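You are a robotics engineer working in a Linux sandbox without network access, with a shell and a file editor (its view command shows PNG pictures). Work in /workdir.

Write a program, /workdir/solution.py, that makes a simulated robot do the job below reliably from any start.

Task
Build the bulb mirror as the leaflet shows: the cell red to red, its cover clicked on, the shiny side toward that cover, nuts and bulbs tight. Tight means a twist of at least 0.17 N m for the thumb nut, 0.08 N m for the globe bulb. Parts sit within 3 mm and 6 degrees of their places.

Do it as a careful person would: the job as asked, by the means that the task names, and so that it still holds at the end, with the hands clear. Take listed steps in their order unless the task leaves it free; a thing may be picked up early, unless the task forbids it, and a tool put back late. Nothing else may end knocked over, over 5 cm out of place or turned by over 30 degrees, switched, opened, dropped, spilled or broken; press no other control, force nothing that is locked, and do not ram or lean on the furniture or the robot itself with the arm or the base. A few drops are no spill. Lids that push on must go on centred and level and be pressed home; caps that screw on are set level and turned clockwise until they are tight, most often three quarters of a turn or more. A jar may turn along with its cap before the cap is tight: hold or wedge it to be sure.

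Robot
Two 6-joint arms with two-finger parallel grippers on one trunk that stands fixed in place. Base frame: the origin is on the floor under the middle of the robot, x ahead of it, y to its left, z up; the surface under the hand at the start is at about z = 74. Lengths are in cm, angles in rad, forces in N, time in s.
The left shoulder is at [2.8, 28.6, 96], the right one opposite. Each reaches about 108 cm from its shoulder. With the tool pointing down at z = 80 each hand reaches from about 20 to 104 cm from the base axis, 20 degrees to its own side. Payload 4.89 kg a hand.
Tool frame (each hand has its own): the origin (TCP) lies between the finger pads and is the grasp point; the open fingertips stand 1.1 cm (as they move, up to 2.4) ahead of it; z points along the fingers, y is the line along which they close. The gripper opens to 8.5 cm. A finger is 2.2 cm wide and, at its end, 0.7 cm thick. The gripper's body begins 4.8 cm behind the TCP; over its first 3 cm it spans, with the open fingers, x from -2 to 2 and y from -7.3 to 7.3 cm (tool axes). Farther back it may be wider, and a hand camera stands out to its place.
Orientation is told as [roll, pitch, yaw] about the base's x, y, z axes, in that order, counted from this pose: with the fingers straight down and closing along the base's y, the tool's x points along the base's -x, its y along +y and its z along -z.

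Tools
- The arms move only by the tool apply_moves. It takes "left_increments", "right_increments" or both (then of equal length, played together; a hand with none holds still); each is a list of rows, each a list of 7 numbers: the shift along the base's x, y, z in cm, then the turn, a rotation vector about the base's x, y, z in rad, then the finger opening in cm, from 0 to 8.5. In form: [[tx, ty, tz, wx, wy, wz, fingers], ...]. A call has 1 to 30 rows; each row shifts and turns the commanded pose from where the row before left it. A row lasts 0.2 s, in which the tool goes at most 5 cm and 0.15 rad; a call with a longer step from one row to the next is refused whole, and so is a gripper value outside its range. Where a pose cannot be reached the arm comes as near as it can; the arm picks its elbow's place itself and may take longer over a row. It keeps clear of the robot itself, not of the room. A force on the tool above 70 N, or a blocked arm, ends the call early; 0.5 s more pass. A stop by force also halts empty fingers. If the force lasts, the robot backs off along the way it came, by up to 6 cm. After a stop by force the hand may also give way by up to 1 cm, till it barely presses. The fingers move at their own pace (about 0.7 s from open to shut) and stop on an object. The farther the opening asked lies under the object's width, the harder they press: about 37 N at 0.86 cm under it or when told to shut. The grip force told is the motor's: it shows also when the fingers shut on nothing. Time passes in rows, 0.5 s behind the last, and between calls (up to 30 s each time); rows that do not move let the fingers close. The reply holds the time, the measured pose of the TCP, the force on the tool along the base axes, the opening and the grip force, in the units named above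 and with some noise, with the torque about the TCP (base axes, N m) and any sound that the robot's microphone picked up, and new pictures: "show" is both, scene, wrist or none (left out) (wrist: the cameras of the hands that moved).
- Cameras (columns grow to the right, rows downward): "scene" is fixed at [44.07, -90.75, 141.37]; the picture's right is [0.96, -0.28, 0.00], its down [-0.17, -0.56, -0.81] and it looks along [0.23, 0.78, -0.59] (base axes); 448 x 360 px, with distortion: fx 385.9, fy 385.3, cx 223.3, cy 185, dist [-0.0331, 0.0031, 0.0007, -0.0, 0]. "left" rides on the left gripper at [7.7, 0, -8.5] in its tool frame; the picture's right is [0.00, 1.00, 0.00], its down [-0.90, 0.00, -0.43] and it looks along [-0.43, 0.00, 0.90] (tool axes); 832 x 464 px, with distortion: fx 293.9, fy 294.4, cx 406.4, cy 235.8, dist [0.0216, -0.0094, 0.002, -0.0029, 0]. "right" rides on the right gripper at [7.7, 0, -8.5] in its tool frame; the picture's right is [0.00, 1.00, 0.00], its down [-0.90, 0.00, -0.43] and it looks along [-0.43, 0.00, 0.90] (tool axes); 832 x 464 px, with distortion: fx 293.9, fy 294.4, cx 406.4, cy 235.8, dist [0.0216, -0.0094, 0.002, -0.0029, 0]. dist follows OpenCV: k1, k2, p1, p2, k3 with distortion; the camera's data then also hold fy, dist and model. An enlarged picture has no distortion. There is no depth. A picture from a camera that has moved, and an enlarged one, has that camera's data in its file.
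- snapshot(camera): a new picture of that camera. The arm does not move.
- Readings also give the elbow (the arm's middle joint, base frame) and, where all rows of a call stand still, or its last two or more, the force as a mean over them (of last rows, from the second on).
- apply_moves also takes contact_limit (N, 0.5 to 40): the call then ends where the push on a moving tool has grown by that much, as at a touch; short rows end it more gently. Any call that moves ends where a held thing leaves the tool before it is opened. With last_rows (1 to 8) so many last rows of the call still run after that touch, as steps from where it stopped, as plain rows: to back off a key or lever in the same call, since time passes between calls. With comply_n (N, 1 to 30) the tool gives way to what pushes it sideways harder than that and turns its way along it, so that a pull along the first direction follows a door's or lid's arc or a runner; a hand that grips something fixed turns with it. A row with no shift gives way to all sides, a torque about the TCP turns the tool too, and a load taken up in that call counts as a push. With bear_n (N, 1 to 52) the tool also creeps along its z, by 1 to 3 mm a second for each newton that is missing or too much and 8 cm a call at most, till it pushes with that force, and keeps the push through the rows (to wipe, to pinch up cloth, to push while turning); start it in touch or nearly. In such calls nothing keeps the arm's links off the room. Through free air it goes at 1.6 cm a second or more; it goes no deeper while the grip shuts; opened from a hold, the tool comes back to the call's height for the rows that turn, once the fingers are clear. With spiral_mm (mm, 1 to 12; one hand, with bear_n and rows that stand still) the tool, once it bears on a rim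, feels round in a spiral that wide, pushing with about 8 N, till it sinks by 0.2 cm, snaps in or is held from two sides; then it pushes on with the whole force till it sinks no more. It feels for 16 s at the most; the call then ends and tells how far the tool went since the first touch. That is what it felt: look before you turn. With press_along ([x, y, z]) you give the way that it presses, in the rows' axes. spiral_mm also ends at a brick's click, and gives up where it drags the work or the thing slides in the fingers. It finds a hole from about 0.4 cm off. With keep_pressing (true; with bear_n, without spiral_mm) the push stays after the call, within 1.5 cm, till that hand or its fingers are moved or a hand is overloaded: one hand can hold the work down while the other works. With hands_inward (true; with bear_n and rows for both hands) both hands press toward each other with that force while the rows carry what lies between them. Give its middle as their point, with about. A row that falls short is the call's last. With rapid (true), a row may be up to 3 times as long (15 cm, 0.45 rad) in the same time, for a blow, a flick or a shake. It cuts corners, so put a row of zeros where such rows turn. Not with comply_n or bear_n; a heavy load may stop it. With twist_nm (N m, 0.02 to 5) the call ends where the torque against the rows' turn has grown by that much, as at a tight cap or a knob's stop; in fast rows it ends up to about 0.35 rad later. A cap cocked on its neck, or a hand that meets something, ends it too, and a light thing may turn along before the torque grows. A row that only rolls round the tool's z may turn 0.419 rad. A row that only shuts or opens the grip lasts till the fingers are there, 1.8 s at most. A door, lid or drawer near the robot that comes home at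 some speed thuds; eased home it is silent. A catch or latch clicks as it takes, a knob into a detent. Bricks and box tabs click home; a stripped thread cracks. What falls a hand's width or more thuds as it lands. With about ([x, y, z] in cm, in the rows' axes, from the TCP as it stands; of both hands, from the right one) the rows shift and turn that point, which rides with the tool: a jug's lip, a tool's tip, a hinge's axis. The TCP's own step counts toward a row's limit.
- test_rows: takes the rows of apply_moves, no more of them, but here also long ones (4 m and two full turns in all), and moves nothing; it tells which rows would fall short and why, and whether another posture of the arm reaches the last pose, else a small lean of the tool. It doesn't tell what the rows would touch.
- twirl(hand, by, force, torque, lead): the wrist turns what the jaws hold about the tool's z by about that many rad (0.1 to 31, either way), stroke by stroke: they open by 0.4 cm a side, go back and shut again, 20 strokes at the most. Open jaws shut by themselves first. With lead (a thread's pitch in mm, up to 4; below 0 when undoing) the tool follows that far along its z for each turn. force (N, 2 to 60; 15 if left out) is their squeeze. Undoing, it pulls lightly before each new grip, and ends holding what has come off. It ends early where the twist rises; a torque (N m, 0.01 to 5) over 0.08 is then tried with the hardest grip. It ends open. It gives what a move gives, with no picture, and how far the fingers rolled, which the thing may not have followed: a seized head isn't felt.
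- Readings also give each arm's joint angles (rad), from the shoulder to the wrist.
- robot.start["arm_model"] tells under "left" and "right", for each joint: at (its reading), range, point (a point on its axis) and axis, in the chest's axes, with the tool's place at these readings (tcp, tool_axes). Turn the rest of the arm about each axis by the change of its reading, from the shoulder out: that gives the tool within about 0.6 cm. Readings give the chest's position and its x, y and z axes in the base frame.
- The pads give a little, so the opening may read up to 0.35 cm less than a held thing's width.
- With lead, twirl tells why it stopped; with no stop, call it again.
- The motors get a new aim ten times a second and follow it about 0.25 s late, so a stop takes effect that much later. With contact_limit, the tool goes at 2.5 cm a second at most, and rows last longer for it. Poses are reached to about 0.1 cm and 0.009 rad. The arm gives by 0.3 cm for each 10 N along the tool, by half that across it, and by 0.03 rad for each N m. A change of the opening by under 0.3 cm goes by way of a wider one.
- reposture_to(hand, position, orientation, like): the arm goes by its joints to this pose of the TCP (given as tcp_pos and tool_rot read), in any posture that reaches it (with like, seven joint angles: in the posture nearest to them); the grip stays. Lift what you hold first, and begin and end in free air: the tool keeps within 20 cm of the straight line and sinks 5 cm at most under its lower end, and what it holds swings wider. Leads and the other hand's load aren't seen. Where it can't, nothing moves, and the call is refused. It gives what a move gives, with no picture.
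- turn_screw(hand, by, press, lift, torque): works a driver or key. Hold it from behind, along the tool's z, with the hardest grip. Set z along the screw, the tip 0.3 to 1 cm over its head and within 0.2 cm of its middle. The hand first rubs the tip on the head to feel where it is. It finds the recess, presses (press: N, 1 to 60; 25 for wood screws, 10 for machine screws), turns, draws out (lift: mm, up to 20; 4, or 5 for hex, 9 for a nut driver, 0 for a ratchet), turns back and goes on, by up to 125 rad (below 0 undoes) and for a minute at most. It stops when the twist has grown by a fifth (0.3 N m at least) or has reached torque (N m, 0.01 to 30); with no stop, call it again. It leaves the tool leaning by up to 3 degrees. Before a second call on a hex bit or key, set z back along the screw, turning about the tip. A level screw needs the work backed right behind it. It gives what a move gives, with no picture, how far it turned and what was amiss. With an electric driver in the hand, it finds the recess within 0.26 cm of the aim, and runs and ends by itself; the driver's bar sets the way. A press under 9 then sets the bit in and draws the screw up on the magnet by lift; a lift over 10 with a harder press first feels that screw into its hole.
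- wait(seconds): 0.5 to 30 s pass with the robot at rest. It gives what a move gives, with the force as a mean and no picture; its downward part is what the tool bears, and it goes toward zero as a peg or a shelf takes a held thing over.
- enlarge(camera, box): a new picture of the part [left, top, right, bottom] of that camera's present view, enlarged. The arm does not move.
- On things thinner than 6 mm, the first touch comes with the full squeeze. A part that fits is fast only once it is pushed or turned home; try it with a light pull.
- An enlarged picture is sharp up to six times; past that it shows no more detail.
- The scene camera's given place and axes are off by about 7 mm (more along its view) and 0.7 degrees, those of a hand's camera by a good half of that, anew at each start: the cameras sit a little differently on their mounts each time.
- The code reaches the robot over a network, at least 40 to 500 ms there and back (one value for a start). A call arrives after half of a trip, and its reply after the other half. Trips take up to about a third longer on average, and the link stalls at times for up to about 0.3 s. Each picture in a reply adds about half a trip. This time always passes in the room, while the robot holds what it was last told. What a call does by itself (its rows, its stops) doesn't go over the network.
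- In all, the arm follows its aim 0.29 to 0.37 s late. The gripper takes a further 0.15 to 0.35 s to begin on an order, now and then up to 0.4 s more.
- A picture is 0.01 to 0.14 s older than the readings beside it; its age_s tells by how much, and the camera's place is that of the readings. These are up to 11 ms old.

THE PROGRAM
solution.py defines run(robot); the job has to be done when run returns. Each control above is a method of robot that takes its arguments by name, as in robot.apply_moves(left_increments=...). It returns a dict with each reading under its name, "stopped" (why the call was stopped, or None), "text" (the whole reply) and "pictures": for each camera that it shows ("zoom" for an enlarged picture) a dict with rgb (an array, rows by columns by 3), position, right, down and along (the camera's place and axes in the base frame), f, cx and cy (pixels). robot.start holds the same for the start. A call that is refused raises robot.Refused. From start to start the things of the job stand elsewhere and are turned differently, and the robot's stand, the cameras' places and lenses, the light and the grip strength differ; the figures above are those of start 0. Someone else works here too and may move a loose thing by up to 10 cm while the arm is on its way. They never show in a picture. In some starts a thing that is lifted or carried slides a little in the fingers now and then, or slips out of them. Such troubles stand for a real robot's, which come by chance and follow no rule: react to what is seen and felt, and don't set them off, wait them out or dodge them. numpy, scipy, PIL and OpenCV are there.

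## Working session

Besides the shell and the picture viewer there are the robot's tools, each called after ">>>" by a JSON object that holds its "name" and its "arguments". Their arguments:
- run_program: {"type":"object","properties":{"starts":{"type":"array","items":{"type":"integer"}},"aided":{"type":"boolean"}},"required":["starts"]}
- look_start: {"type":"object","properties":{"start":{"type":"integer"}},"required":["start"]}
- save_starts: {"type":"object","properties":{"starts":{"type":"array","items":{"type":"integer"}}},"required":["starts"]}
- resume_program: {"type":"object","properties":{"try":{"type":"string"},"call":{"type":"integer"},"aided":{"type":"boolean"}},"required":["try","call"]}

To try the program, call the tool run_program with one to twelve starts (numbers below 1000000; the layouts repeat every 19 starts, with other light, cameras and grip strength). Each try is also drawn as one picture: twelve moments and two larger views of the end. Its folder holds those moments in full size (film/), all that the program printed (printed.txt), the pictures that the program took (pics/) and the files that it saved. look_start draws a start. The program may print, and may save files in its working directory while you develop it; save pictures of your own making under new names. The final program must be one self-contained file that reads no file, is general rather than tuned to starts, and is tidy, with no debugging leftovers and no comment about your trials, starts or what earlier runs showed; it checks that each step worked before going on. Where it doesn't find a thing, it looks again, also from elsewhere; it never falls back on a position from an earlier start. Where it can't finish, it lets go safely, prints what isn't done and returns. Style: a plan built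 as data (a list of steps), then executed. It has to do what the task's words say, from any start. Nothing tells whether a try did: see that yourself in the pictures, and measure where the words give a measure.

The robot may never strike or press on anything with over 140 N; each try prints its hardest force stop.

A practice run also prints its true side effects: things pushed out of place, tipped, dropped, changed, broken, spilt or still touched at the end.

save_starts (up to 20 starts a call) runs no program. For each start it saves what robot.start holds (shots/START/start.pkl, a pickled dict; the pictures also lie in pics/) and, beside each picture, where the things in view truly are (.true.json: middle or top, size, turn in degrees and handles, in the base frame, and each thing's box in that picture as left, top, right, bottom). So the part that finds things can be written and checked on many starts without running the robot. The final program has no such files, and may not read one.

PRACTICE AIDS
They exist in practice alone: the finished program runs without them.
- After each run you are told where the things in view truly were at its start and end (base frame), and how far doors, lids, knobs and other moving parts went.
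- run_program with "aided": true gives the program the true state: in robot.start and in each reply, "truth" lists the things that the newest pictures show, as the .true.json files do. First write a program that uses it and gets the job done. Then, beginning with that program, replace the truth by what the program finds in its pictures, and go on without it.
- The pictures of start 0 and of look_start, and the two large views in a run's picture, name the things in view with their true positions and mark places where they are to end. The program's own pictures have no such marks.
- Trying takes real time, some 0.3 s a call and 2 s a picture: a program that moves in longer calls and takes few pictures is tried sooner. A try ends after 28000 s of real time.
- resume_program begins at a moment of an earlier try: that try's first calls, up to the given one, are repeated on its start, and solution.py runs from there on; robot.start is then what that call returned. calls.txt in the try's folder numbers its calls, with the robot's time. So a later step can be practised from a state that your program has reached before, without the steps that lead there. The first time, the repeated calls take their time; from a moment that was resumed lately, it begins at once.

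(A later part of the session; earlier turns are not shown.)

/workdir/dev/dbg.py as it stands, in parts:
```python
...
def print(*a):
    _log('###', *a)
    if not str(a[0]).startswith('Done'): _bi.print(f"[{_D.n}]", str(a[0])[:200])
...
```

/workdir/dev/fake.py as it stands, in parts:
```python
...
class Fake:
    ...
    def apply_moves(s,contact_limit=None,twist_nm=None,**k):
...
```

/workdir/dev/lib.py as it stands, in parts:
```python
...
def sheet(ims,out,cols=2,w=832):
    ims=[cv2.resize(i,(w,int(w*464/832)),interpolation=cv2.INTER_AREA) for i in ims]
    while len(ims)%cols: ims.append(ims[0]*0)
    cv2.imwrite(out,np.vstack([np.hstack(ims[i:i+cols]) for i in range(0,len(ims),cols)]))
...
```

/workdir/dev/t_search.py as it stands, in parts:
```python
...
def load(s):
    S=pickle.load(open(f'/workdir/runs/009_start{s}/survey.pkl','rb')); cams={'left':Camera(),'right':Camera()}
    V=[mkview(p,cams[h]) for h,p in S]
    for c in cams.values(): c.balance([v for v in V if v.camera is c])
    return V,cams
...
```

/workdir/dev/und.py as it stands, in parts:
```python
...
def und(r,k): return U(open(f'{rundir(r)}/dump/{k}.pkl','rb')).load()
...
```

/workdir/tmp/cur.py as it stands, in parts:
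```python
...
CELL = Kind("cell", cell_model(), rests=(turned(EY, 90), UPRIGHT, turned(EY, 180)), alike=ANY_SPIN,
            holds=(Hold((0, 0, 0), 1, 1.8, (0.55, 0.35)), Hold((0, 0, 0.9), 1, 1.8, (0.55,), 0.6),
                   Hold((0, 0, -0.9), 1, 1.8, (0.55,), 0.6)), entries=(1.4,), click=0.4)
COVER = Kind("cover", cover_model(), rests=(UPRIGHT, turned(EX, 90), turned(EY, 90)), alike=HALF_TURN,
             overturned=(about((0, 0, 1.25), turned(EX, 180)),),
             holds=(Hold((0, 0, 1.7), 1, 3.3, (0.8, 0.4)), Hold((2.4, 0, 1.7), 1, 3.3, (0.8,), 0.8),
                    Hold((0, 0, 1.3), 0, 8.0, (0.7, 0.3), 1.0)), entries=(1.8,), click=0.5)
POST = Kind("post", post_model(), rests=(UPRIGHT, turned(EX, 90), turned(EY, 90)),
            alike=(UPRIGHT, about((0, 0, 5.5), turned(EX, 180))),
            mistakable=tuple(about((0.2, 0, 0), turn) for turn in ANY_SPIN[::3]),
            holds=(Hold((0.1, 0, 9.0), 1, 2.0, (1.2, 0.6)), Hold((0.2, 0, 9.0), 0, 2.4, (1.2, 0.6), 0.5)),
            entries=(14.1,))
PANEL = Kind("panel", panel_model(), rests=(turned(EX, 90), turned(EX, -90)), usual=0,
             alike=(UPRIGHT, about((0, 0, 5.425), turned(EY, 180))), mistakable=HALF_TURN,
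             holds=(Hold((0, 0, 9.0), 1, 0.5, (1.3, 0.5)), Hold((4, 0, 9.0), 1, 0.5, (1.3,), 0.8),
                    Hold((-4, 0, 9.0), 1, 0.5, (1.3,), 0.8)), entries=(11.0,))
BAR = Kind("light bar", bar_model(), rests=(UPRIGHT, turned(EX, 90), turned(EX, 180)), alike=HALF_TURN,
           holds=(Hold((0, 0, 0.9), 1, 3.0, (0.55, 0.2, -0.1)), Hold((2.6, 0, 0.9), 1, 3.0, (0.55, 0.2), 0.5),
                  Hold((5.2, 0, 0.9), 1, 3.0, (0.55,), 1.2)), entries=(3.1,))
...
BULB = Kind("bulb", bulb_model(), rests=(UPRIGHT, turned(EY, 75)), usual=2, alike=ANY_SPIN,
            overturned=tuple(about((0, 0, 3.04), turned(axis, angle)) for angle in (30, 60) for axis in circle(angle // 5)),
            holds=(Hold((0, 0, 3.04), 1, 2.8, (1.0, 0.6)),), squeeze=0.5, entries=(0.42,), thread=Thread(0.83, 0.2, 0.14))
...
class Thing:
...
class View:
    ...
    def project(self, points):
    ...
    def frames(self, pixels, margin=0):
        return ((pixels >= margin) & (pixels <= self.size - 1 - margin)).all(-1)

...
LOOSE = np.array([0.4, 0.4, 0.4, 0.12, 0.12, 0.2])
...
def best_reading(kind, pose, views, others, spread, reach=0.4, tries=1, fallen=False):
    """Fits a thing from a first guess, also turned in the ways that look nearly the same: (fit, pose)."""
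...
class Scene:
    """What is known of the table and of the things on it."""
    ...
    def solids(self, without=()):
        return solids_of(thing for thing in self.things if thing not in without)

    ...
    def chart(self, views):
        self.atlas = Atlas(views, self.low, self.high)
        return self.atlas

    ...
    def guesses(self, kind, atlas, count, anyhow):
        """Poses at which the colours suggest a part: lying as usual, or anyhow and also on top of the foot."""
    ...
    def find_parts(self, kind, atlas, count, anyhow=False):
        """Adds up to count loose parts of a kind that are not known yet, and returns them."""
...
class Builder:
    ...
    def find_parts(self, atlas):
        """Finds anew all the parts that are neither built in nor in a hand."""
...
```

View /workdir/tmp/a.png

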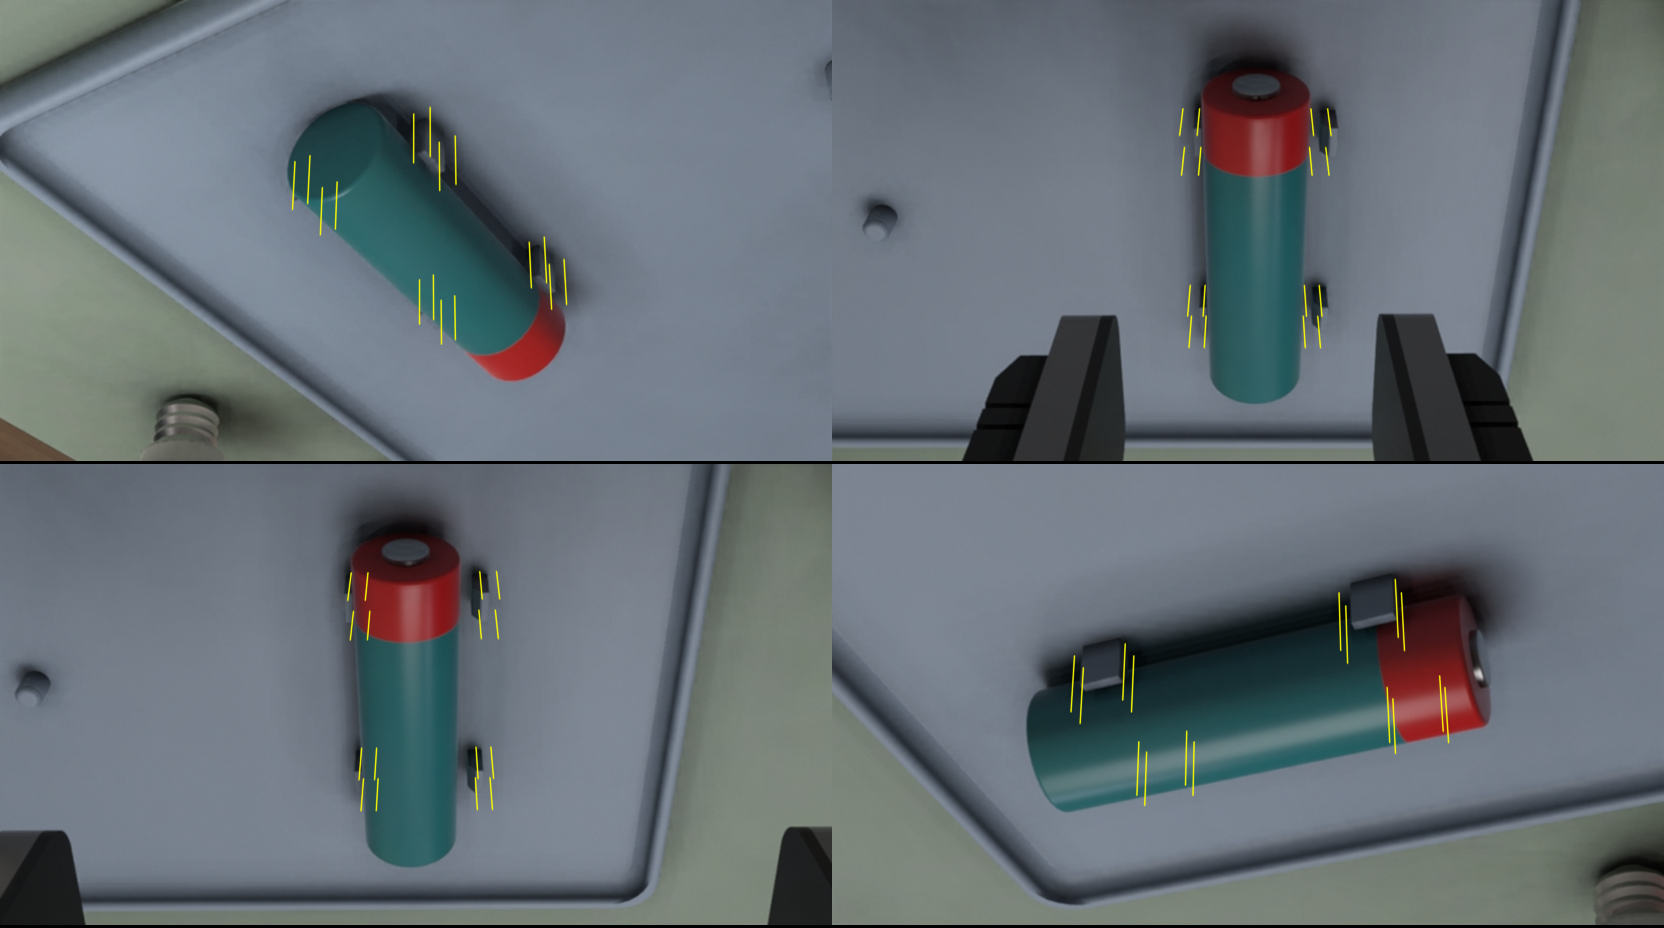

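```bash
cd /workdir/dev; export OMP_NUM_THREADS=1 OPENBLAS_NUM_THREADS=1; cat > t1.py <<'E'
from und import *
d=und('012_start13',2)
sc=Scene(); sc.low,sc.high=d['low'],d['high']; sc.furniture=d['furniture']; sc.built=d['built']
at=sc.chart(d['views'])
for k in (COVER,PANEL,POST,BAR): sc.find_parts(k,at,2 if k is POST else 1)
for kind,c in ((CELL,1),(BULB,3)):
  for g in sc.guesses(kind,at,c,False):
    r,p=best_reading(kind,g,at.views,sc.solids(),LOOSE,.6,5)
    print(kind.name,Thing(kind,g).middle,g[:3,2],'->',Thing(kind,p).middle,p[:3,2],f'{r.edges:.2f} {r.shown:.0f} {r.colour:.2f}')
ims=[]
for v in d['views']:
    u=v.project(np.array([50,-8,75.]))
    if v.frames(u,20):
        x,y=u.astype(int); im=np.pad(v.rgb,((100,100),(100,100),(0,0)))[y+50:y+150,x+10:x+190,::-1]; ims.append(cv2.resize(im,(832,464),interpolation=cv2.INTER_CUBIC))
sheet(ims,'/workdir/tmp/a.png',3,500)
E
python t1.py
```

```text
cell [52.  -9.5 75.1] [-0.1  -0.99  0.  ] -> [52.06 -9.53 75.01] [-0.02 -0.99  0.15] 0.83 107 0.90
cell [52.  -7.5 75.1] [-0.1   0.99  0.  ] -> [52.13 -7.16 74.28] [-0.02  1.   -0.09] 0.50 57 0.90
cell [ 52.  -11.5  75.1] [ 0.1  -0.99  0.  ] -> [ 52.22 -10.61  74.5 ] [ 0.05 -1.   -0.06] 0.65 68 0.80
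bulb [ 43.   -24.    77.04] [0. 0. 1.] -> [ 43.2  -23.89  76.8 ] [-0.05 -0.06  1.  ] 0.87 52 0.96
bulb [ 43.5  -24.    75.57] [-0.3   0.92  0.26] -> [ 43.31 -23.77  76.08] [-0.3   0.88  0.37] 0.65 66 0.88
bulb [48.5  -6.5  75.57] [0.48 0.84 0.26] -> [48.19 -6.76 75.65] [0.33 0.73 0.59] 0.66 64 0.89
bulb [ 52.   -17.5   77.04] [0. 0. 1.] -> [ 52.11 -17.4   77.24] [ 0.02 -0.01  1.  ] 0.80 103 0.97
bulb [ 52.5  -18.    75.57] [-0.94 -0.2   0.26] -> [ 52.89 -17.74  75.31] [-0.65  0.07  0.76] 0.55 82 0.41
bulb [47.5  -6.5  77.04] [0. 0. 1.] -> [48.12 -6.45 76.45] [-0.52  0.13  0.85] 0.63 68 0.89
bulb [ 43.5  -26.    75.57] [-0.94  0.2   0.26] -> [ 43.61 -25.43  75.1 ] [-0.91  0.2   0.36] 0.39 72 0.54
bulb [ 52.5  -16.    75.57] [-0.88 -0.39  0.26] -> [ 52.64 -16.32  75.73] [-0.45 -0.66  0.6 ] 0.27 120 0.29
bulb [ 76.5  -12.    75.57] [-0.88  0.39  0.26] -> [ 77.3  -11.37  75.09] [-0.94  0.31  0.13] 0.79 36 0.56
bulb [49.5  -6.5  77.04] [0. 0. 1.] -> [48.42 -6.56 75.67] [-0.22  0.    0.98] 0.70 46 0.94
bulb [ 91.   -13.    75.57] [0.3  0.92 0.26] -> [ 91.41 -11.95  75.48] [0.3  0.88 0.38] 0.25 38 0.45
```

View /workdir/tmp/a.png

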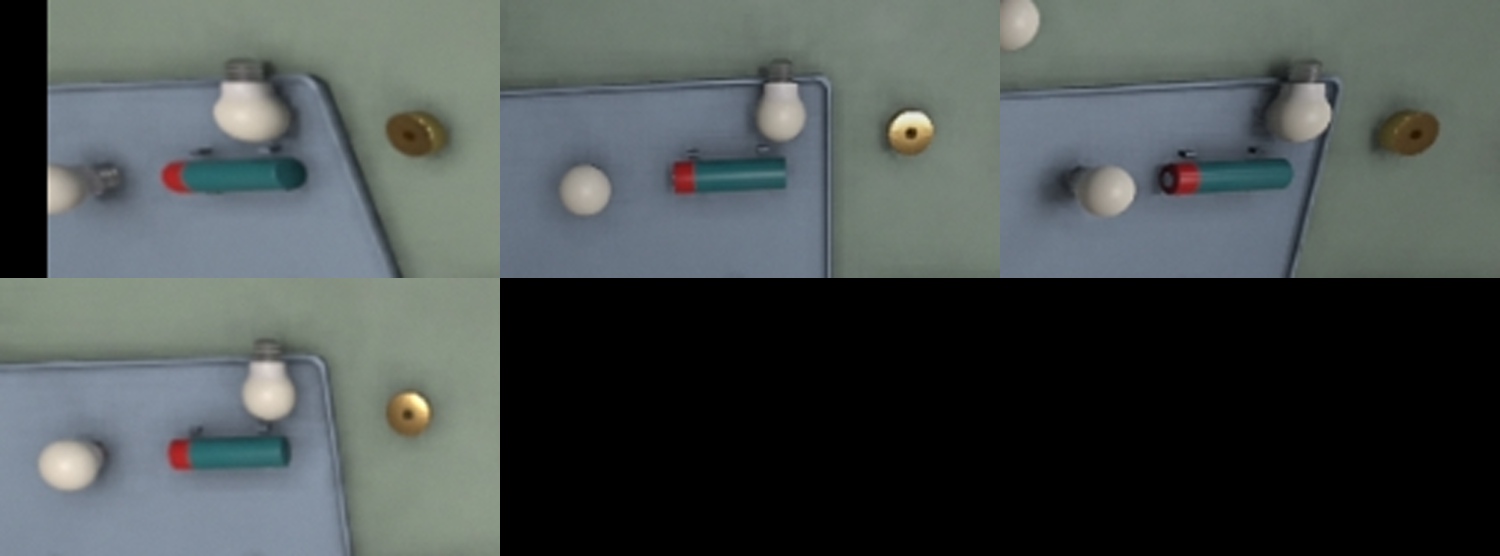

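```bash
cd /workdir; grep -n "###" runs/012_start0/log.txt | cut -c1-120; awk '/GRASP.* cell/{f=1} f{print} /Done: the cell/{exit}' runs/012_start0/log.txt | sed -n '12,60p' | sed -e "s/{'contact_limit': \([0-9.]*\)}/CL\1/" -e 's/ M\[[^]]*\]//' -e 's/ j-\?[0-9.]* / /' | cut -c1-200
```

```text
115:### The cell stopped 1.4 cm short of its seat.
128:### The cell stopped 1.5 cm short of its seat.
157:### Done: the cell, red end to the red plate.
189:### The cover stopped 1.6 cm short of its seat.
215:### Done: the cover.
269:### Done: the first post, groove inward.
315:### Done: the second post, groove inward.
346:### The panel stopped 11.1 cm short of its seat.
360:### The panel stopped 11.1 cm short of its seat.
379:### The panel stopped 11.1 cm short of its seat.
392:### The panel stopped 11.0 cm short of its seat.
402:### At the panel, shiny side to the cover: it is not clear how the panel sits in the fingers.
414:### The panel stopped 11.2 cm short of its seat.
439:### The panel is 0.46 cm and 2 degrees off its seat.
64 r enlarge [338, 193, 476, 374] insert>measure_load>look
65 t145 l 12r  [75.23, 10.19, 101.43] e0.26/0.005 F[0.5, -0.1, 0.3] w8.52/0.1 measure_load>vantage>travel  
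66 t146 l 3r  [75.23, 10.2, 101.44] e0.25/0.006 F[0.3, 0.3, -0.2] w8.52/0.1 travel>settle>rest  
67 t148 l 2r  [75.17, 10.22, 101.62] e0.06/0.006 F[0.8, -0.3, -0.7] w8.52/0.0 travel>settle>slide  
68 l enlarge [343, 30, 482, 309] insert>measure_load>look
  FIT22 cell 2v e0.94(81) c0.78 moved 0.08/0.4 at [75.73 -7.58 92.85] yaw -102.4 tilt 89.5 TRUE d[ 0.07 -0.12 -0.05] yaw -82.0 tilt 12 insert>measure_load>fit
  FIT23 foot 1v e0.97(116) c0.95 moved 0.03/0.1 at [78.21 -7.13 82.14] yaw -81.5 tilt 0.0 TRUE d[-0.01 -0.07  0.06] yaw -81.0 tilt 0 check_foot>follow_foot>fit
69 t149 r 3r  [75.82, -7.41, 93.65] e0.13/0.006 F[-1.2, -0.2, -0.4] w1.77/36.9 insert>align>slide  
70 t151 r 2r  [75.82, -7.41, 93.65] e0.17/0.006 F[0.0, -0.7, -0.3] w1.77/36.4 insert>align>slide  
71 t152 r 2r  [75.81, -7.41, 93.51] e0.18/0.008 F[0.0, 0.5, -0.2] w1.77/36.5 insert>align>slide  
72 t153 r 2r  [75.82, -7.39, 93.63] e0.22/0.003 F[-0.8, 0.2, -1.1] w1.77/36.6 insert>align>slide  
  IN cell left 14.58 at [75.82 -7.42 91.8 ] yaw 57.0 tilt 90.1 TRUE d[-0.02 -0.18  0.  ] yaw -82.0 tilt 11 rel [-0.06 -2.41 17.8 ]
73 t159 r 27r CL3 [75.99, -7.42, 81.18] e0.19/0.003 F[-1.2, 0.1, -1.0] w1.77/36.6 slide_in>lower>slide  
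74 t161 r 10r CL3 [75.99, -7.4, 80.48] e0.81/0.002 F[-0.2, 0.5, -0.4] w1.77/36.7 slide_in>lower>slide stopped in row 7 (right hand): the force on the tool changed by as much as was asked; the commande
  IN cell -> False left 1.43
### The cell stopped 1.4 cm short of its seat.
75 t165 r 16r  [75.86, -7.5, 94.85] e0.23/0.000 F[0.4, 0.0, 0.3] w1.77/37.0 insert>slide  
76 r enlarge [338, 193, 477, 374] insert>measure_load>look
77 l enlarge [343, 30, 482, 311] insert>measure_load>look
  FIT24 cell 2v e0.92(80) c0.72 moved 0.02/0.2 at [75.85 -7.52 93.  ] yaw 115.5 tilt 90.2 TRUE d[ 0.05 -0.08 -0.  ] yaw -82.0 tilt 11 insert>measure_load>fit
  FIT25 foot 1v e0.96(115) c0.92 moved 0.01/0.0 at [78.21 -7.13 82.15] yaw -81.5 tilt 0.0 TRUE d[-0.01 -0.07  0.05] yaw -81.0 tilt 0 check_foot>follow_foot>fit
78 t168 r 3r  [75.9, -7.36, 93.58] e0.16/0.004 F[-0.7, 0.6, 0.3] w1.77/36.7 insert>align>slide  
79 t169 r 2r  [75.78, -7.44, 93.58] e0.19/0.004 F[0.5, -0.1, 0.1] w1.77/37.2 insert>align>slide  
80 t170 r 2r  [75.88, -7.46, 93.58] e0.15/0.004 F[-1.2, 0.6, -0.1] w1.77/37.3 insert>align>slide  
  IN cell left 14.51 at [75.88 -7.48 91.73] yaw 81.7 tilt 90.2 TRUE d[ 0.02 -0.12 -0.03] yaw -81.0 tilt 11 rel [ 0.01 -2.37 17.73]
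81 t176 r 27r CL3 [75.83, -7.6, 81.16] e0.29/0.004 F[-0.2, 0.7, -1.0] w1.77/37.0 slide_in>lower>slide  
82 t178 r 10r CL3 [75.88, -7.46, 80.52] e0.85/0.004 F[0.1, 0.5, -0.5] w1.77/36.0 slide_in>lower>slide stopped in row 7 (right hand): the force on the tool changed by as much as was asked; the commande
  IN cell -> False left 1.45
### The cell stopped 1.5 cm short of its seat.
83 t182 r 16r  [75.9, -7.61, 94.89] e0.24/0.002 F[0.0, 0.6, -0.4] w1.77/36.4 insert>slide  
84 r enlarge [339, 193, 477, 374] insert>measure_load>look
85 l enlarge [343, 30, 482, 311] insert>measure_load>look
  FIT26 cell 2v e0.96(79) c0.80 moved 0.05/0.2 at [75.91 -7.68 93.04] yaw 148.9 tilt 90.0 TRUE d[-0.01 -0.12 -0.04] yaw -81.0 tilt 11 insert>measure_load>fit
  FIT27 foot 1v e0.96(115) c0.95 moved 0.00/0.0 at [78.22 -7.13 82.15] yaw -81.5 tilt 0.0 TRUE d[-0.02 -0.07  0.05] yaw -81.0 tilt 0 check_foot>follow_foot>fit
86 t184 r 3r  [75.97, -7.32, 93.56] e0.21/0.003 F[0.1, 0.0, -0.7] w1.77/37.2 insert>align>slide  
87 t186 r 2r  [75.87, -7.29, 93.65] e0.20/0.005 F[-0.4, -0.4, -1.1] w1.77/37.0 insert>align>slide  
88 t187 r 2r  [75.88, -7.31, 93.55] e0.13/0.003 F[-0.4, 0.8, -0.9] w1.77/36.8 insert>align>slide  
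89 t188 r 2r  [75.86, -7.37, 93.65] e0.17/0.004 F[0.1, -0.1, 0.0] w1.77/36.4 insert>align>slide  
  IN cell left 14.58 at [75.87 -7.45 91.8 ] yaw -90.3 tilt 89.6 TRUE d[ 0.03 -0.05  0.  ] yaw -81.0 tilt 11 rel [-0.03 -2.36 17.8 ]
90 t194 r 27r CL3 [75.85, -7.3, 81.16] e0.24/0.004 F[0.3, 0.3, -1.1] w1.77/37.2 slide_in>lower>slide  
91 t197 r 10r CL3 [75.81, -7.32, 79.9] e0.27/0.004 F[0.5, 0.3, -1.5] w1.77/36.2 slide_in>lower>slide  
92 t198 r 9r CL3 [75.86, -7.32, 79.82] e1.31/0.004 F[0.3, 0.5, -0.2] w1.77/37.2 slide_in>lower>slide stopped in row 3 (right hand): the force on the tool changed by as much as was asked; the commanded
93 t199 r 3r  [75.85, -7.33, 80.0] e0.02/0.000 F[0.6, -0.1, -0.6] w1.77/36.7 insert>slide_in>slide  
94 t201 r 10r CL5 [75.85, -7.3, 79.73] e0.94/0.000 F[-1.0, -0.3, 0.2] w1.77/36.6 slide_in>lower>slide stopped in row 6 (right hand): the force on the tool changed by as much as was asked; the commande
95 t202 r 3r  [75.96, -7.35, 80.03] e0.16/0.002 F[-0.4, -0.4, -1.1] w1.77/37.2 insert>slide_in>slide  
96 t204 r 10r CL8 [75.84, -7.31, 79.48] e0.81/0.001 F[-1.2, 1.4, -3.4] w1.77/36.8 slide_in>lower>slide stopped in row 7 (right hand): the force on the tool changed by as much as was asked; the command
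97 t207 r 12r CL12 [75.86, -7.32, 79.18] e0.71/0.002 F[-0.5, 0.5, 0.3] w1.77/36.6 press_home>lower>slide stopped in row 11 (right hand): the force on the tool changed by as much as was asked; the comm
  IN cell -> True left 0.11
98 t209 r 3r  [75.96, -7.36, 79.15] e0.11/0.000 F[0.0, 0.0, -0.6] w2.58/0.1 let_go>grip>rest  
```

```bash
cd /workdir; cat > solution.py <<'E'
import numpy as np, pickle
def run(robot):
    out=[]; cum=np.zeros(6)
    def go(tag,rows,**k):
        nonlocal cum
        r=robot.apply_moves(right_increments=[list(map(float,x))+[2.0] for x in rows],**k); cum=cum+np.sum(rows,0)
        out.append((tag,cum.copy(),r['right_tcp_pos'],r['right_tool_rot'],r['right_joint angles'],r['right_force'],r['time_s']))
    Z=[0]*6
    go('s',[[3,4,-1,0,0,0.1]]*5+[Z]*3); go('s',[Z]*3)
    for k in range(16): go('y',[[0,.03,0,0,0,0],Z])
    for k in range(12): go('x',[[.03,0,0,0,0,0],Z])
    for k in range(12): go('z',[[0,0,-.03,0,0,0],Z])
    for k in range(16): go('Z',[[0,0,-.15,0,0,0],Z])
    for k in range(8): go('Zc',[[0,0,-.15,0,0,0]]*2+[Z],contact_limit=5)
    for k in range(12): go('dy',[[0,.03,.5,0,0,0],Z,[0,0,-.5,0,0,0],Z])
    for k in range(12): go('dx',[[.03,0,.5,0,0,0],Z,[0,0,-.5,0,0,0],Z])
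    for k in range(10): go('rz',[[0,0,0,0,0,.002],Z])
    for k in range(10): go('rx',[[0,0,0,.002,0,0],Z])
    for k in range(10): go('drx',[[0,0,.5,.002,0,0],Z,[0,0,-.5,0,0,0],Z])
    for k in range(8): go('drz',[[0,0,.5,0,0,.002],Z,[0,0,-.5,0,0,0],Z])
    pickle.dump(out,open('out.pkl','wb'))
E
```

```text
(no output)
```

>>> {"name": "run_program", "arguments": {"starts": [0]}}

```text
start 0: the program crashed; ended at 0 s after 1 calls; force stops 0; side effects: none; picture: runs/013_start0/film.png
truly, at the start (base frame, cm): mirror foot middle [78.2, -7.2, 82.2], turned -81.0 degrees; grooved post middle [70.4, 29.6, 80.0], turned 176.0 degrees; grooved post middle [69.4, 15.6, 80.0], turned 176.0 degrees; mirror panel middle [77.3, 22.0, 79.9], turned -94.0 degrees; light bar middle [73.8, 38.4, 76.0], turned 7.0 degrees; battery cell middle [61.9, -30.0, 75.4], turned -90.0 degrees; battery cover middle [67.3, -42.9, 75.7], turned 64.0 degrees; thumb nut middle [83.5, -23.7, 74.6], turned -27.0 degrees; thumb nut middle [53.7, -39.6, 74.6], turned -7.0 degrees; globe bulb middle [62.1, -3.0, 76.2], turned -156.0 degrees; globe bulb middle [63.2, -15.2, 76.2], turned -21.0 degrees; globe bulb middle [78.5, -54.1, 76.2], turned 57.0 degrees; bulb tray middle [68.5, -36.0, 75.0], turned -90.0 degrees; frame tray middle [68.1, 22.7, 75.7], turned -94.0 degrees
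truly, at the end (base frame, cm): mirror foot middle [78.2, -7.2, 82.2], turned -81.0 degrees; grooved post middle [70.4, 29.6, 80.0], turned 176.0 degrees; grooved post middle [69.4, 15.6, 80.0], turned 176.0 degrees; mirror panel middle [77.3, 22.0, 79.9], turned -94.0 degrees; light bar middle [73.8, 38.4, 76.0], turned 7.0 degrees; battery cell middle [61.9, -30.0, 75.4], turned -90.0 degrees; battery cover middle [67.3, -42.9, 75.7], turned 64.0 degrees; thumb nut middle [83.5, -23.7, 74.6], turned -27.0 degrees; thumb nut middle [53.7, -39.6, 74.6], turned -7.0 degrees; globe bulb middle [62.1, -3.0, 76.2], turned -156.0 degrees; globe bulb middle [63.2, -15.2, 76.2], turned -21.0 degrees; globe bulb middle [78.5, -54.1, 76.2], turned 57.0 degrees; bulb tray middle [68.5, -36.0, 75.0], turned -90.0 degrees; frame tray middle [68.1, 22.7, 75.7], turned -94.0 degrees
Traceback (most recent call last):
  File "solution.py", line 9, in run
    go('s',[[3,4,-1,0,0,0.1]]*5+[Z]*3); go('s',[Z]*3)
    ~~^^^^^^^^^^^^^^^^^^^^^^^^^^^^^^^^
  File "solution.py", line 6, in go
    r=robot.apply_moves(right_increments=[list(map(float,x))+[2.0] for x in rows],**k); cum=cum+np.sum(rows,0)
Refused: row 1 steps farther than a row can; nothing moved
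```

```bash
cd /workdir; sed -i 's/\[3,4,-1,0,0,0.1\]/[3,3,-1,0,0,0.1]/' solution.py
```

```text
(no output)
```

>>> {"name": "run_program", "arguments": {"starts": [0]}}

```text
start 0: the program ran to its end; ended at 168 s after 128 calls; force stops 0; side effects: none; picture: runs/014_start0/film.png
truly, at the start (base frame, cm): mirror foot middle [78.2, -7.2, 82.2], turned -81.0 degrees; grooved post middle [70.4, 29.6, 80.0], turned 176.0 degrees; grooved post middle [69.4, 15.6, 80.0], turned 176.0 degrees; mirror panel middle [77.3, 22.0, 79.9], turned -94.0 degrees; light bar middle [73.8, 38.4, 76.0], turned 7.0 degrees; battery cell middle [61.9, -30.0, 75.4], turned -90.0 degrees; battery cover middle [67.3, -42.9, 75.7], turned 64.0 degrees; thumb nut middle [83.5, -23.7, 74.6], turned -27.0 degrees; thumb nut middle [53.7, -39.6, 74.6], turned -7.0 degrees; globe bulb middle [62.1, -3.0, 76.2], turned -156.0 degrees; globe bulb middle [63.2, -15.2, 76.2], turned -21.0 degrees; globe bulb middle [78.5, -54.1, 76.2], turned 57.0 degrees; bulb tray middle [68.5, -36.0, 75.0], turned -90.0 degrees; frame tray middle [68.1, 22.7, 75.7], turned -94.0 degrees
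truly, at the end (base frame, cm): mirror foot middle [78.2, -7.2, 82.2], turned -81.0 degrees; grooved post middle [70.4, 29.6, 80.0], turned 176.0 degrees; grooved post middle [69.4, 15.6, 80.0], turned 176.0 degrees; mirror panel middle [77.3, 22.0, 79.9], turned -94.0 degrees; light bar middle [73.8, 38.4, 76.0], turned 7.0 degrees; battery cell middle [61.9, -30.0, 75.4], turned -90.0 degrees; battery cover middle [67.3, -42.9, 75.7], turned 64.0 degrees; thumb nut middle [83.5, -23.7, 74.6], turned -27.0 degrees; thumb nut middle [53.7, -39.6, 74.6], turned -7.0 degrees; globe bulb middle [62.1, -3.0, 76.2], turned -156.0 degrees; globe bulb middle [63.2, -15.2, 76.2], turned -21.0 degrees; globe bulb middle [78.5, -54.1, 76.2], turned 57.0 degrees; mirror leaflet middle [96.4, -9.3, 87.3], turned -90.0 degrees; bulb tray middle [68.5, -36.0, 75.0], turned -90.0 degrees; frame tray middle [68.1, 22.7, 75.7], turned -94.0 degrees
```

```bash
cd /workdir; python - <<'E'
import pickle,numpy as np
np.set_printoptions(precision=3,suppress=True,linewidth=200)
o=pickle.load(open('runs/014_start0/out.pkl','rb'))
p0=np.array([54.65,-29.09,101.91])
for t,c,p,r,j,f,ts in o:
    e=np.array(p)-p0-c[:3]
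    print(t,' '.join(f'{x*100:.0f}' for x in e),'|',' '.join(f'{x*1000:.0f}' for x in np.array(r)-c[3:]),'|',' '.join(f'{x*1000:.0f}' for x in np.array(j)[[0,1,3,4,5,6]]) if t in 'yxzZ' else '')
E
```

```text
s -3 -7 1 | 3 2 -5 | 
s -3 -7 2 | 3 2 -5 | 
y -3 -10 1 | 3 2 -5 | 218 511 1367 1876 1569 -278
y -3 -13 1 | 3 2 -5 | 218 511 1367 1876 1569 -278
y -3 -4 1 | 3 2 -5 | 220 513 1365 1874 1569 -276
y -3 -7 2 | 3 2 -5 | 220 513 1365 1874 1569 -276
y 2 0 4 | 3 2 -5 | 220 515 1361 1874 1569 -274
y 2 -4 4 | 3 2 -5 | 220 515 1361 1874 1569 -274
y 2 4 3 | 3 2 -5 | 222 517 1360 1873 1569 -274
y 3 1 3 | 3 2 -5 | 222 517 1360 1873 1569 -274
y 3 -2 3 | 3 2 -5 | 222 517 1360 1873 1569 -274
y 3 -5 3 | 3 2 -5 | 222 517 1360 1873 1569 -274
y 5 2 2 | 3 2 -5 | 223 518 1356 1873 1569 -272
y 5 -2 3 | 3 2 -5 | 223 518 1358 1873 1569 -272
y 5 -5 2 | 3 2 -5 | 223 518 1358 1873 1569 -272
y -3 -4 6 | 3 2 -5 | 223 517 1360 1873 1569 -271
y 1 2 7 | 3 2 -5 | 225 518 1358 1873 1569 -271
y 1 -1 7 | 3 2 -5 | 225 518 1358 1873 1569 -271
x 0 9 4 | 3 2 -5 | 227 520 1354 1871 1569 -269
x -3 9 5 | 3 2 -5 | 227 520 1354 1871 1569 -269
x 3 5 5 | 3 2 -5 | 225 522 1353 1871 1569 -269
x 0 5 6 | 3 2 -5 | 225 522 1353 1871 1569 -269
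x 7 4 7 | 3 2 -5 | 225 524 1349 1869 1569 -271
x 4 4 7 | 3 2 -5 | 225 524 1349 1869 1569 -271
x 1 4 7 | 3 2 -5 | 225 524 1349 1869 1569 -271
x -2 4 7 | 3 2 -5 | 225 524 1349 1869 1569 -271
x 6 -1 3 | 3 2 -5 | 223 525 1346 1868 1569 -271
x 3 0 4 | 3 2 -5 | 223 525 1346 1868 1569 -271
x 0 0 4 | 3 2 -5 | 223 525 1346 1868 1569 -271
x 4 -3 3 | 3 2 -5 | 223 527 1344 1868 1569 -272
z 5 -3 -1 | 3 2 -5 | 223 527 1346 1869 1569 -272
z 5 -3 2 | 3 2 -5 | 223 527 1346 1869 1569 -272
z 5 -3 5 | 3 2 -5 | 223 527 1346 1869 1569 -272
z 5 -2 -4 | 3 2 -5 | 223 529 1346 1871 1569 -272
z 5 -2 0 | 3 2 -5 | 223 529 1346 1871 1569 -272
z 5 -2 3 | 3 2 -5 | 223 529 1346 1871 1569 -272
z -7 2 -2 | 3 2 -5 | 225 527 1351 1874 1569 -271
z 5 -1 -1 | 3 2 -5 | 223 529 1347 1874 1569 -271
z 5 -1 3 | 3 2 -5 | 223 529 1347 1874 1569 -271
z 5 -1 6 | 3 2 -5 | 223 529 1347 1874 1569 -271
z 5 -1 9 | 3 2 -5 | 223 529 1347 1874 1569 -271
z 5 -1 12 | 3 2 -5 | 223 529 1347 1874 1569 -271
Z 5 -1 4 | 3 2 -5 | 223 531 1351 1878 1569 -271
Z 4 1 3 | 3 2 -5 | 223 532 1354 1883 1569 -271
Z 2 1 10 | 3 2 -5 | 223 532 1356 1885 1569 -271
Z 7 10 3 | 3 2 -5 | 225 536 1356 1888 1569 -271
Z 4 0 7 | 3 2 -5 | 223 534 1360 1892 1567 -271
Z 2 2 1 | 3 2 -5 | 223 536 1363 1897 1569 -271
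Z 6 11 8 | 3 2 -5 | 225 539 1361 1897 1569 -271
Z -8 1 -1 | 3 2 -5 | 225 536 1372 1906 1569 -271
Z 2 -1 -7 | 3 2 -5 | 223 539 1372 1908 1569 -271
Z 2 0 -1 | 3 2 -5 | 223 541 1372 1911 1569 -271
Z 3 0 2 | 3 2 -5 | 223 541 1374 1913 1569 -271
Z 2 -1 7 | 3 2 -5 | 223 543 1375 1915 1569 -271
Z 2 13 3 | 3 2 -5 | 225 546 1375 1920 1569 -271
Z 7 11 -3 | 3 2 -5 | 225 548 1379 1923 1569 -271
Z 1 2 3 | 3 2 -5 | 223 546 1382 1927 1567 -271
Z 1 4 -1 | 3 2 -5 | 223 548 1386 1930 1569 -271
Zc 2 1 0 | 3 2 -5 | 
Zc -2 2 4 | 3 2 -5 | 
Zc 13 0 11 | 3 2 -5 | 
Zc -4 2 6 | 3 2 -5 | 
Zc -2 3 6 | 3 2 -5 | 
Zc 1 4 4 | 3 2 -5 | 
Zc -5 -6 5 | 3 2 -5 | 
Zc 2 7 1 | 3 2 -5 | 
dy 3 4 6 | 3 2 -5 | 
dy 3 1 7 | 3 2 -5 | 
dy 10 -6 11 | 3 2 -5 | 
dy -1 -5 9 | 3 2 -5 | 
dy -1 -8 5 | 3 2 -5 | 
dy 3 -2 3 | 3 2 -5 | 
dy 3 -5 4 | 3 2 -5 | 
dy 0 3 -4 | 3 2 -5 | 
dy -1 1 -4 | 3 2 -5 | 
dy 2 0 2 | 3 2 -5 | 
dy 14 2 4 | 3 2 -5 | 
dy 0 -8 2 | 3 2 -5 | 
dx 3 14 -3 | 3 2 -5 | 
dx 7 0 -2 | 3 2 -5 | 
dx 3 1 -1 | 3 2 -5 | 
dx 7 -3 -2 | 3 2 -5 | 
dx 4 -2 -2 | 3 2 -5 | 
dx 2 2 -1 | 3 2 -5 | 
dx -3 2 2 | 3 2 -5 | 
dx 4 13 5 | 3 2 -5 | 
dx -2 1 -6 | 3 2 -5 | 
dx -4 2 -5 | 3 2 -5 | 
dx 7 3 3 | 3 2 -5 | 
dx 6 4 3 | 3 2 -5 | 
rz 6 4 4 | 3 2 2 | 
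rz 6 4 4 | 3 2 0 | 
rz -6 5 2 | 3 2 -2 | 
rz -6 5 2 | 3 2 -4 | 
rz 3 1 4 | 4 2 3 | 
rz 3 1 4 | 4 2 1 | 
rz 3 1 4 | 4 2 -1 | 
rz 2 2 -5 | 4 2 -3 | 
rz 3 2 -4 | 4 2 -5 | 
rz 5 2 0 | 3 2 2 | 
rx 4 2 0 | 1 2 2 | 
rx 4 2 0 | -1 2 2 | 
rx 4 2 0 | -3 2 2 | 
rx 4 1 0 | 0 -5 2 | 
rx 4 1 0 | -2 -4 2 | 
rx 4 1 0 | -4 -4 2 | 
rx 4 1 0 | -6 -4 2 | 
rx 4 1 0 | -8 -4 2 | 
rx 4 0 0 | -3 -11 2 | 
rx 4 1 0 | -5 -11 2 | 
drx 2 0 0 | -7 -11 2 | 
drx 1 0 1 | -9 -11 2 | 
drx 0 -2 -1 | -5 -17 2 | 
drx -3 -2 3 | -7 -17 2 | 
drx -3 -3 -8 | -9 -16 2 | 
drx -4 -3 -6 | -11 -17 2 | 
drx -5 -1 -1 | -13 -17 2 | 
drx -7 0 1 | -3 -17 2 | 
drx -8 0 -3 | -5 -17 0 | 
drx -8 -1 6 | -7 -17 0 | 
drz -9 8 1 | -7 -17 0 | 
drz 1 4 3 | -7 -17 -4 | 
drz -6 -3 6 | -7 -17 -6 | 
drz -6 -2 4 | -7 -17 3 | 
drz -5 0 -9 | -7 -17 -1 | 
drz -5 1 0 | -7 -17 -3 | 
drz -2 0 1 | -7 -17 -5 | 
drz -5 0 1 | -7 -17 -5 | 
```

```bash
cd /workdir; cat > dev/lg.sh <<'E'
#!/bin/bash
# lg.sh RUN from to [regex] : compact log lines
sed -n "$2,$3p" /workdir/runs/$1/log.txt | grep -E "${4:-.}" | sed -e "s/{'contact_limit': \([0-9.]*\)}/CL\1/" -e 's/ j-\?[0-9.]* / /' -e 's/stopped in row \([0-9]*\) ([a-z ]*): the force on the tool changed.*; the comm[a-z ]*/STOP\1 /' -e 's/, /,/g' | cut -c1-${5:-190}
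E
chmod +x dev/lg.sh; dev/lg.sh 012_start0 255 470 "FIT.*(panel|post)|IN |###|GRASP"
```

```text
  IN post left 14.76 at [ 81.7  -16.45  96.47] yaw 98.1 tilt 0.4 TRUE d[-0.    0.05  0.13] yaw 98.0 tilt 0 rel [ 9.99  2.07 16.96]
  IN post -> True left -0.10
  FIT54 post 2v e0.96(147) c0.97 moved 0.14/0.5 at [ 81.62 -16.49  81.7 ] yaw 97.9 tilt 0.2 TRUE d[-0.02 -0.01 -0.  ] yaw 98.0 tilt 0 measure_seated>fit
### Done: the first post,groove inward.
  FIT55 post 1v e0.98(165) c0.98 moved 0.10/0.9 at [70.46 29.55 79.96] yaw 175.7 tilt 0.0 TRUE d[-0.06  0.05  0.04] yaw 176.0 tilt 0 inspect>best_reading>fit
  FIT56 post 1v e0.62(97) c0.98 moved 0.29/1.6 at [70.59 29.81 79.8 ] yaw -137.0 tilt 0.7 TRUE d[-0.19 -0.21  0.2 ] yaw 176.0 tilt 0 inspect>best_reading>fit
  FIT57 post 1v e0.72(142) c0.98 moved 0.17/13.5 at [70.55 29.62 80.12] yaw -80.0 tilt 1.3 TRUE d[-0.15 -0.02 -0.12] yaw 176.0 tilt 0 inspect>best_reading>fit
  FIT58 post 1v e0.46(125) c0.98 moved 0.34/9.5 at [70.51 29.95 79.81] yaw -39.0 tilt 0.6 TRUE d[-0.11 -0.35  0.19] yaw 176.0 tilt 0 inspect>best_reading>fit
  FIT59 post 1v e0.83(125) c0.91 moved 0.09/0.8 at [70.46 29.56 79.97] yaw -4.3 tilt 0.0 TRUE d[-0.06  0.04  0.03] yaw 176.0 tilt 0 inspect>best_reading>fit
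  FIT60 post 1v e0.54(102) c0.98 moved 0.31/2.7 at [70.61 29.78 79.76] yaw 43.2 tilt 2.1 TRUE d[-0.21 -0.18  0.24] yaw 176.0 tilt 0 inspect>best_reading>fit
  FIT61 post 1v e0.39(165) c0.98 moved 0.24/10.4 at [70.61 29.54 79.88] yaw 96.9 tilt 0.9 TRUE d[-0.21  0.06  0.12] yaw 176.0 tilt 0 inspect>best_reading>fit
  FIT62 post 1v e0.45(165) c0.93 moved 0.31/7.9 at [70.54 29.93 80.02] yaw 139.3 tilt 1.3 TRUE d[-0.14 -0.33 -0.02] yaw 176.0 tilt 0 inspect>best_reading>fit
  FIT63 post 9v e0.92(353) c1.00 moved 0.09/0.1 at [70.43 29.62 80.02] yaw 175.8 tilt 0.1 TRUE d[-0.03 -0.02 -0.02] yaw 176.0 tilt 0 inspect>refine>fit
  GRASP64 post left cost 0.59 hold0 open 3.5 lean 0.00/0.00
  FIT65 post 2v e0.98(310) c0.99 moved 0.04/0.2 at [70.41 29.63 80.05] yaw 175.6 tilt 0.1 TRUE d[-0.01 -0.03 -0.05] yaw 176.0 tilt 0 take_hold>refine>fit
  FIT66 post 2v e0.96(168) c0.96 moved 0.07/0.5 at [78.73  2.85 97.46] yaw -81.9 tilt 0.5 TRUE d[ 0.07 -0.05 -0.06] yaw -81.0 tilt 0 insert>measure_load>fit
  IN post left 14.66 at [78.78  2.92 96.36] yaw -81.4 tilt 0.0 TRUE d[ 0.02 -0.02 -0.06] yaw -81.0 tilt 0 rel [-10.03   2.01  16.86]
  IN post -> True left 0.05
  FIT69 post 2v e0.95(174) c0.94 moved 0.07/0.4 at [78.84  2.88 81.71] yaw -81.8 tilt 0.2 TRUE d[-0.04 -0.08 -0.01] yaw -82.0 tilt 0 measure_seated>fit
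### Done: the second post,groove inward.
  FIT70 panel 1v e0.96(123) c0.96 moved 0.17/0.6 at [77.33 22.13 80.03] yaw -94.4 tilt 0.3 TRUE d[-0.03 -0.13 -0.13] yaw -94.0 tilt 0 inspect>best_reading>fit
  FIT71 panel 1v e0.96(123) c0.04 moved 0.17/0.6 at [77.33 22.13 80.03] yaw 85.6 tilt 0.3 TRUE d[-0.03 -0.13 -0.13] yaw -94.0 tilt 0 inspect>best_reading>fit
  FIT72 panel 9v e0.89(257) c0.94 moved 0.12/0.3 at [77.27 22.1  79.94] yaw -94.3 tilt 0.2 TRUE d[ 0.03 -0.1  -0.04] yaw -94.0 tilt 0 inspect>refine>fit
  GRASP73 panel left cost 0.75 hold0 open 2.0 lean 0.17/0.17
  FIT74 panel 2v e0.96(172) c0.96 moved 0.08/0.3 at [77.3  22.07 80.01] yaw -94.2 tilt 0.1 TRUE d[ 0.   -0.07 -0.11] yaw -94.0 tilt 0 take_hold>refine>fit
  FIT75 panel 2v e0.92(76) c0.48 moved 0.16/1.5 at [80.16 -6.94 97.41] yaw -81.5 tilt 1.6 TRUE d[ 0.14 -0.06 -0.11] yaw -82.0 tilt 0 insert>measure_load>fit
  IN panel left 14.70 at [80.29 -6.8  96.32] yaw -81.5 tilt 0.2 TRUE d[ 0.11 -0.1  -0.12] yaw -82.0 tilt 2 rel [-0.    2.05 16.9 ]
  IN panel -> False left 11.15
### The panel stopped 11.1 cm short of its seat.
  FIT77 panel 2v e0.87(76) c0.38 moved 0.07/0.3 at [80.21 -6.8  97.41] yaw -81.4 tilt 0.1 TRUE d[ 0.09 -0.1  -0.11] yaw -82.0 tilt 2 insert>measure_load>fit
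  IN panel left 14.68 at [80.18 -6.73 96.3 ] yaw -81.3 tilt 0.2 TRUE d[ 0.12 -0.07 -0.1 ] yaw -82.0 tilt 2 rel [-0.12  1.94 16.88]
  IN panel -> False left 11.15
### The panel stopped 11.1 cm short of its seat.
  FIT79 panel 2v e0.86(76) c0.29 moved 0.04/0.1 at [80.23 -6.75 97.5 ] yaw -81.4 tilt 0.1 TRUE d[ 0.07 -0.05 -0.1 ] yaw -82.0 tilt 2 insert>measure_load>fit
  FIT80 panel 3v e0.81(132) c0.54 moved 0.10/1.5 at [80.29 -6.74 97.44] yaw -81.8 tilt 1.2 TRUE d[ 0.01 -0.06 -0.04] yaw -82.0 tilt 2 insert>measure_load>fit
  IN panel left 14.63 at [80.33 -6.79 96.26] yaw -81.4 tilt 0.1 TRUE d[ 0.07 -0.11 -0.06] yaw -81.0 tilt 0 rel [ 0.    2.11 16.83]
  IN panel -> False left 11.08
### The panel stopped 11.1 cm short of its seat.
  FIT82 panel 2v e0.86(67) c0.37 moved 0.06/0.3 at [80.31 -6.85 97.3 ] yaw -81.4 tilt 0.4 TRUE d[-0.01 -0.05 -0.  ] yaw -81.0 tilt 1 insert>measure_load>fit
  IN panel left 14.68 at [80.21 -6.71 96.3 ] yaw -81.3 tilt 0.2 TRUE d[-0.01 -0.09 -0.  ] yaw -81.0 tilt 0 rel [-0.1   1.95 16.88]
  IN panel -> False left 11.02
### The panel stopped 11.0 cm short of its seat.
  FIT84 panel 2v e0.86(66) c0.21 moved 0.03/0.2 at [80.29 -6.77 97.43] yaw -81.4 tilt 0.4 TRUE d[ 0.01 -0.03 -0.03] yaw -81.0 tilt 1 insert>measure_load>fit
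  FIT85 panel 3v e0.87(131) c0.25 moved 0.03/0.2 at [80.29 -6.77 97.44] yaw -81.3 tilt 0.3 TRUE d[ 0.01 -0.03 -0.04] yaw -81.0 tilt 1 insert>measure_load>fit
  FIT86 panel 4v e0.90(197) c0.28 moved 0.04/0.5 at [80.28 -6.77 97.45] yaw -81.2 tilt 0.3 TRUE d[ 0.02 -0.03 -0.05] yaw -81.0 tilt 1 insert>measure_load>fit
### At the panel,shiny side to the cover: it is not clear how the panel sits in the fingers.
  FIT87 panel 2v e0.89(77) c0.44 moved 0.12/1.6 at [80.17 -6.87 97.48] yaw -80.8 tilt 1.7 TRUE d[ 0.03 -0.03 -0.08] yaw -81.0 tilt 0 insert>measure_load>fit
  IN panel left 14.69 at [80.27 -6.83 96.31] yaw -81.3 tilt 0.1 TRUE d[ 0.03 -0.07 -0.11] yaw -82.0 tilt 2 rel [-0.01  2.04 16.89]
  IN panel -> False left 11.22
### The panel stopped 11.2 cm short of its seat.
  FIT89 panel 2v e0.93(72) c0.36 moved 0.07/1.6 at [80.3  -6.83 97.4 ] yaw -81.9 tilt 1.6 TRUE d[-0.   -0.07 -0.2 ] yaw -82.0 tilt 2 insert>measure_load>fit
  IN panel left 14.64 at [80.21 -6.81 96.26] yaw -81.4 tilt 0.2 TRUE d[-0.01  0.01 -0.16] yaw -81.0 tilt 1 rel [-0.05  1.96 16.84]
  IN panel -> True left 0.24
  FIT92 panel 2v e0.92(49) c0.98 moved 0.44/2.5 at [80.44 -6.99 81.57] yaw -81.2 tilt 2.3 TRUE d[-0.24  0.19  0.03] yaw -81.0 tilt 0 measure_seated>fit
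### The panel is 0.46 cm and 2 degrees off its seat.
```

```bash
cd /workdir; export OMP_NUM_THREADS=1 OPENBLAS_NUM_THREADS=1; python dev/und.py 012_start0 77 86 92
```

```text
(no output)
```

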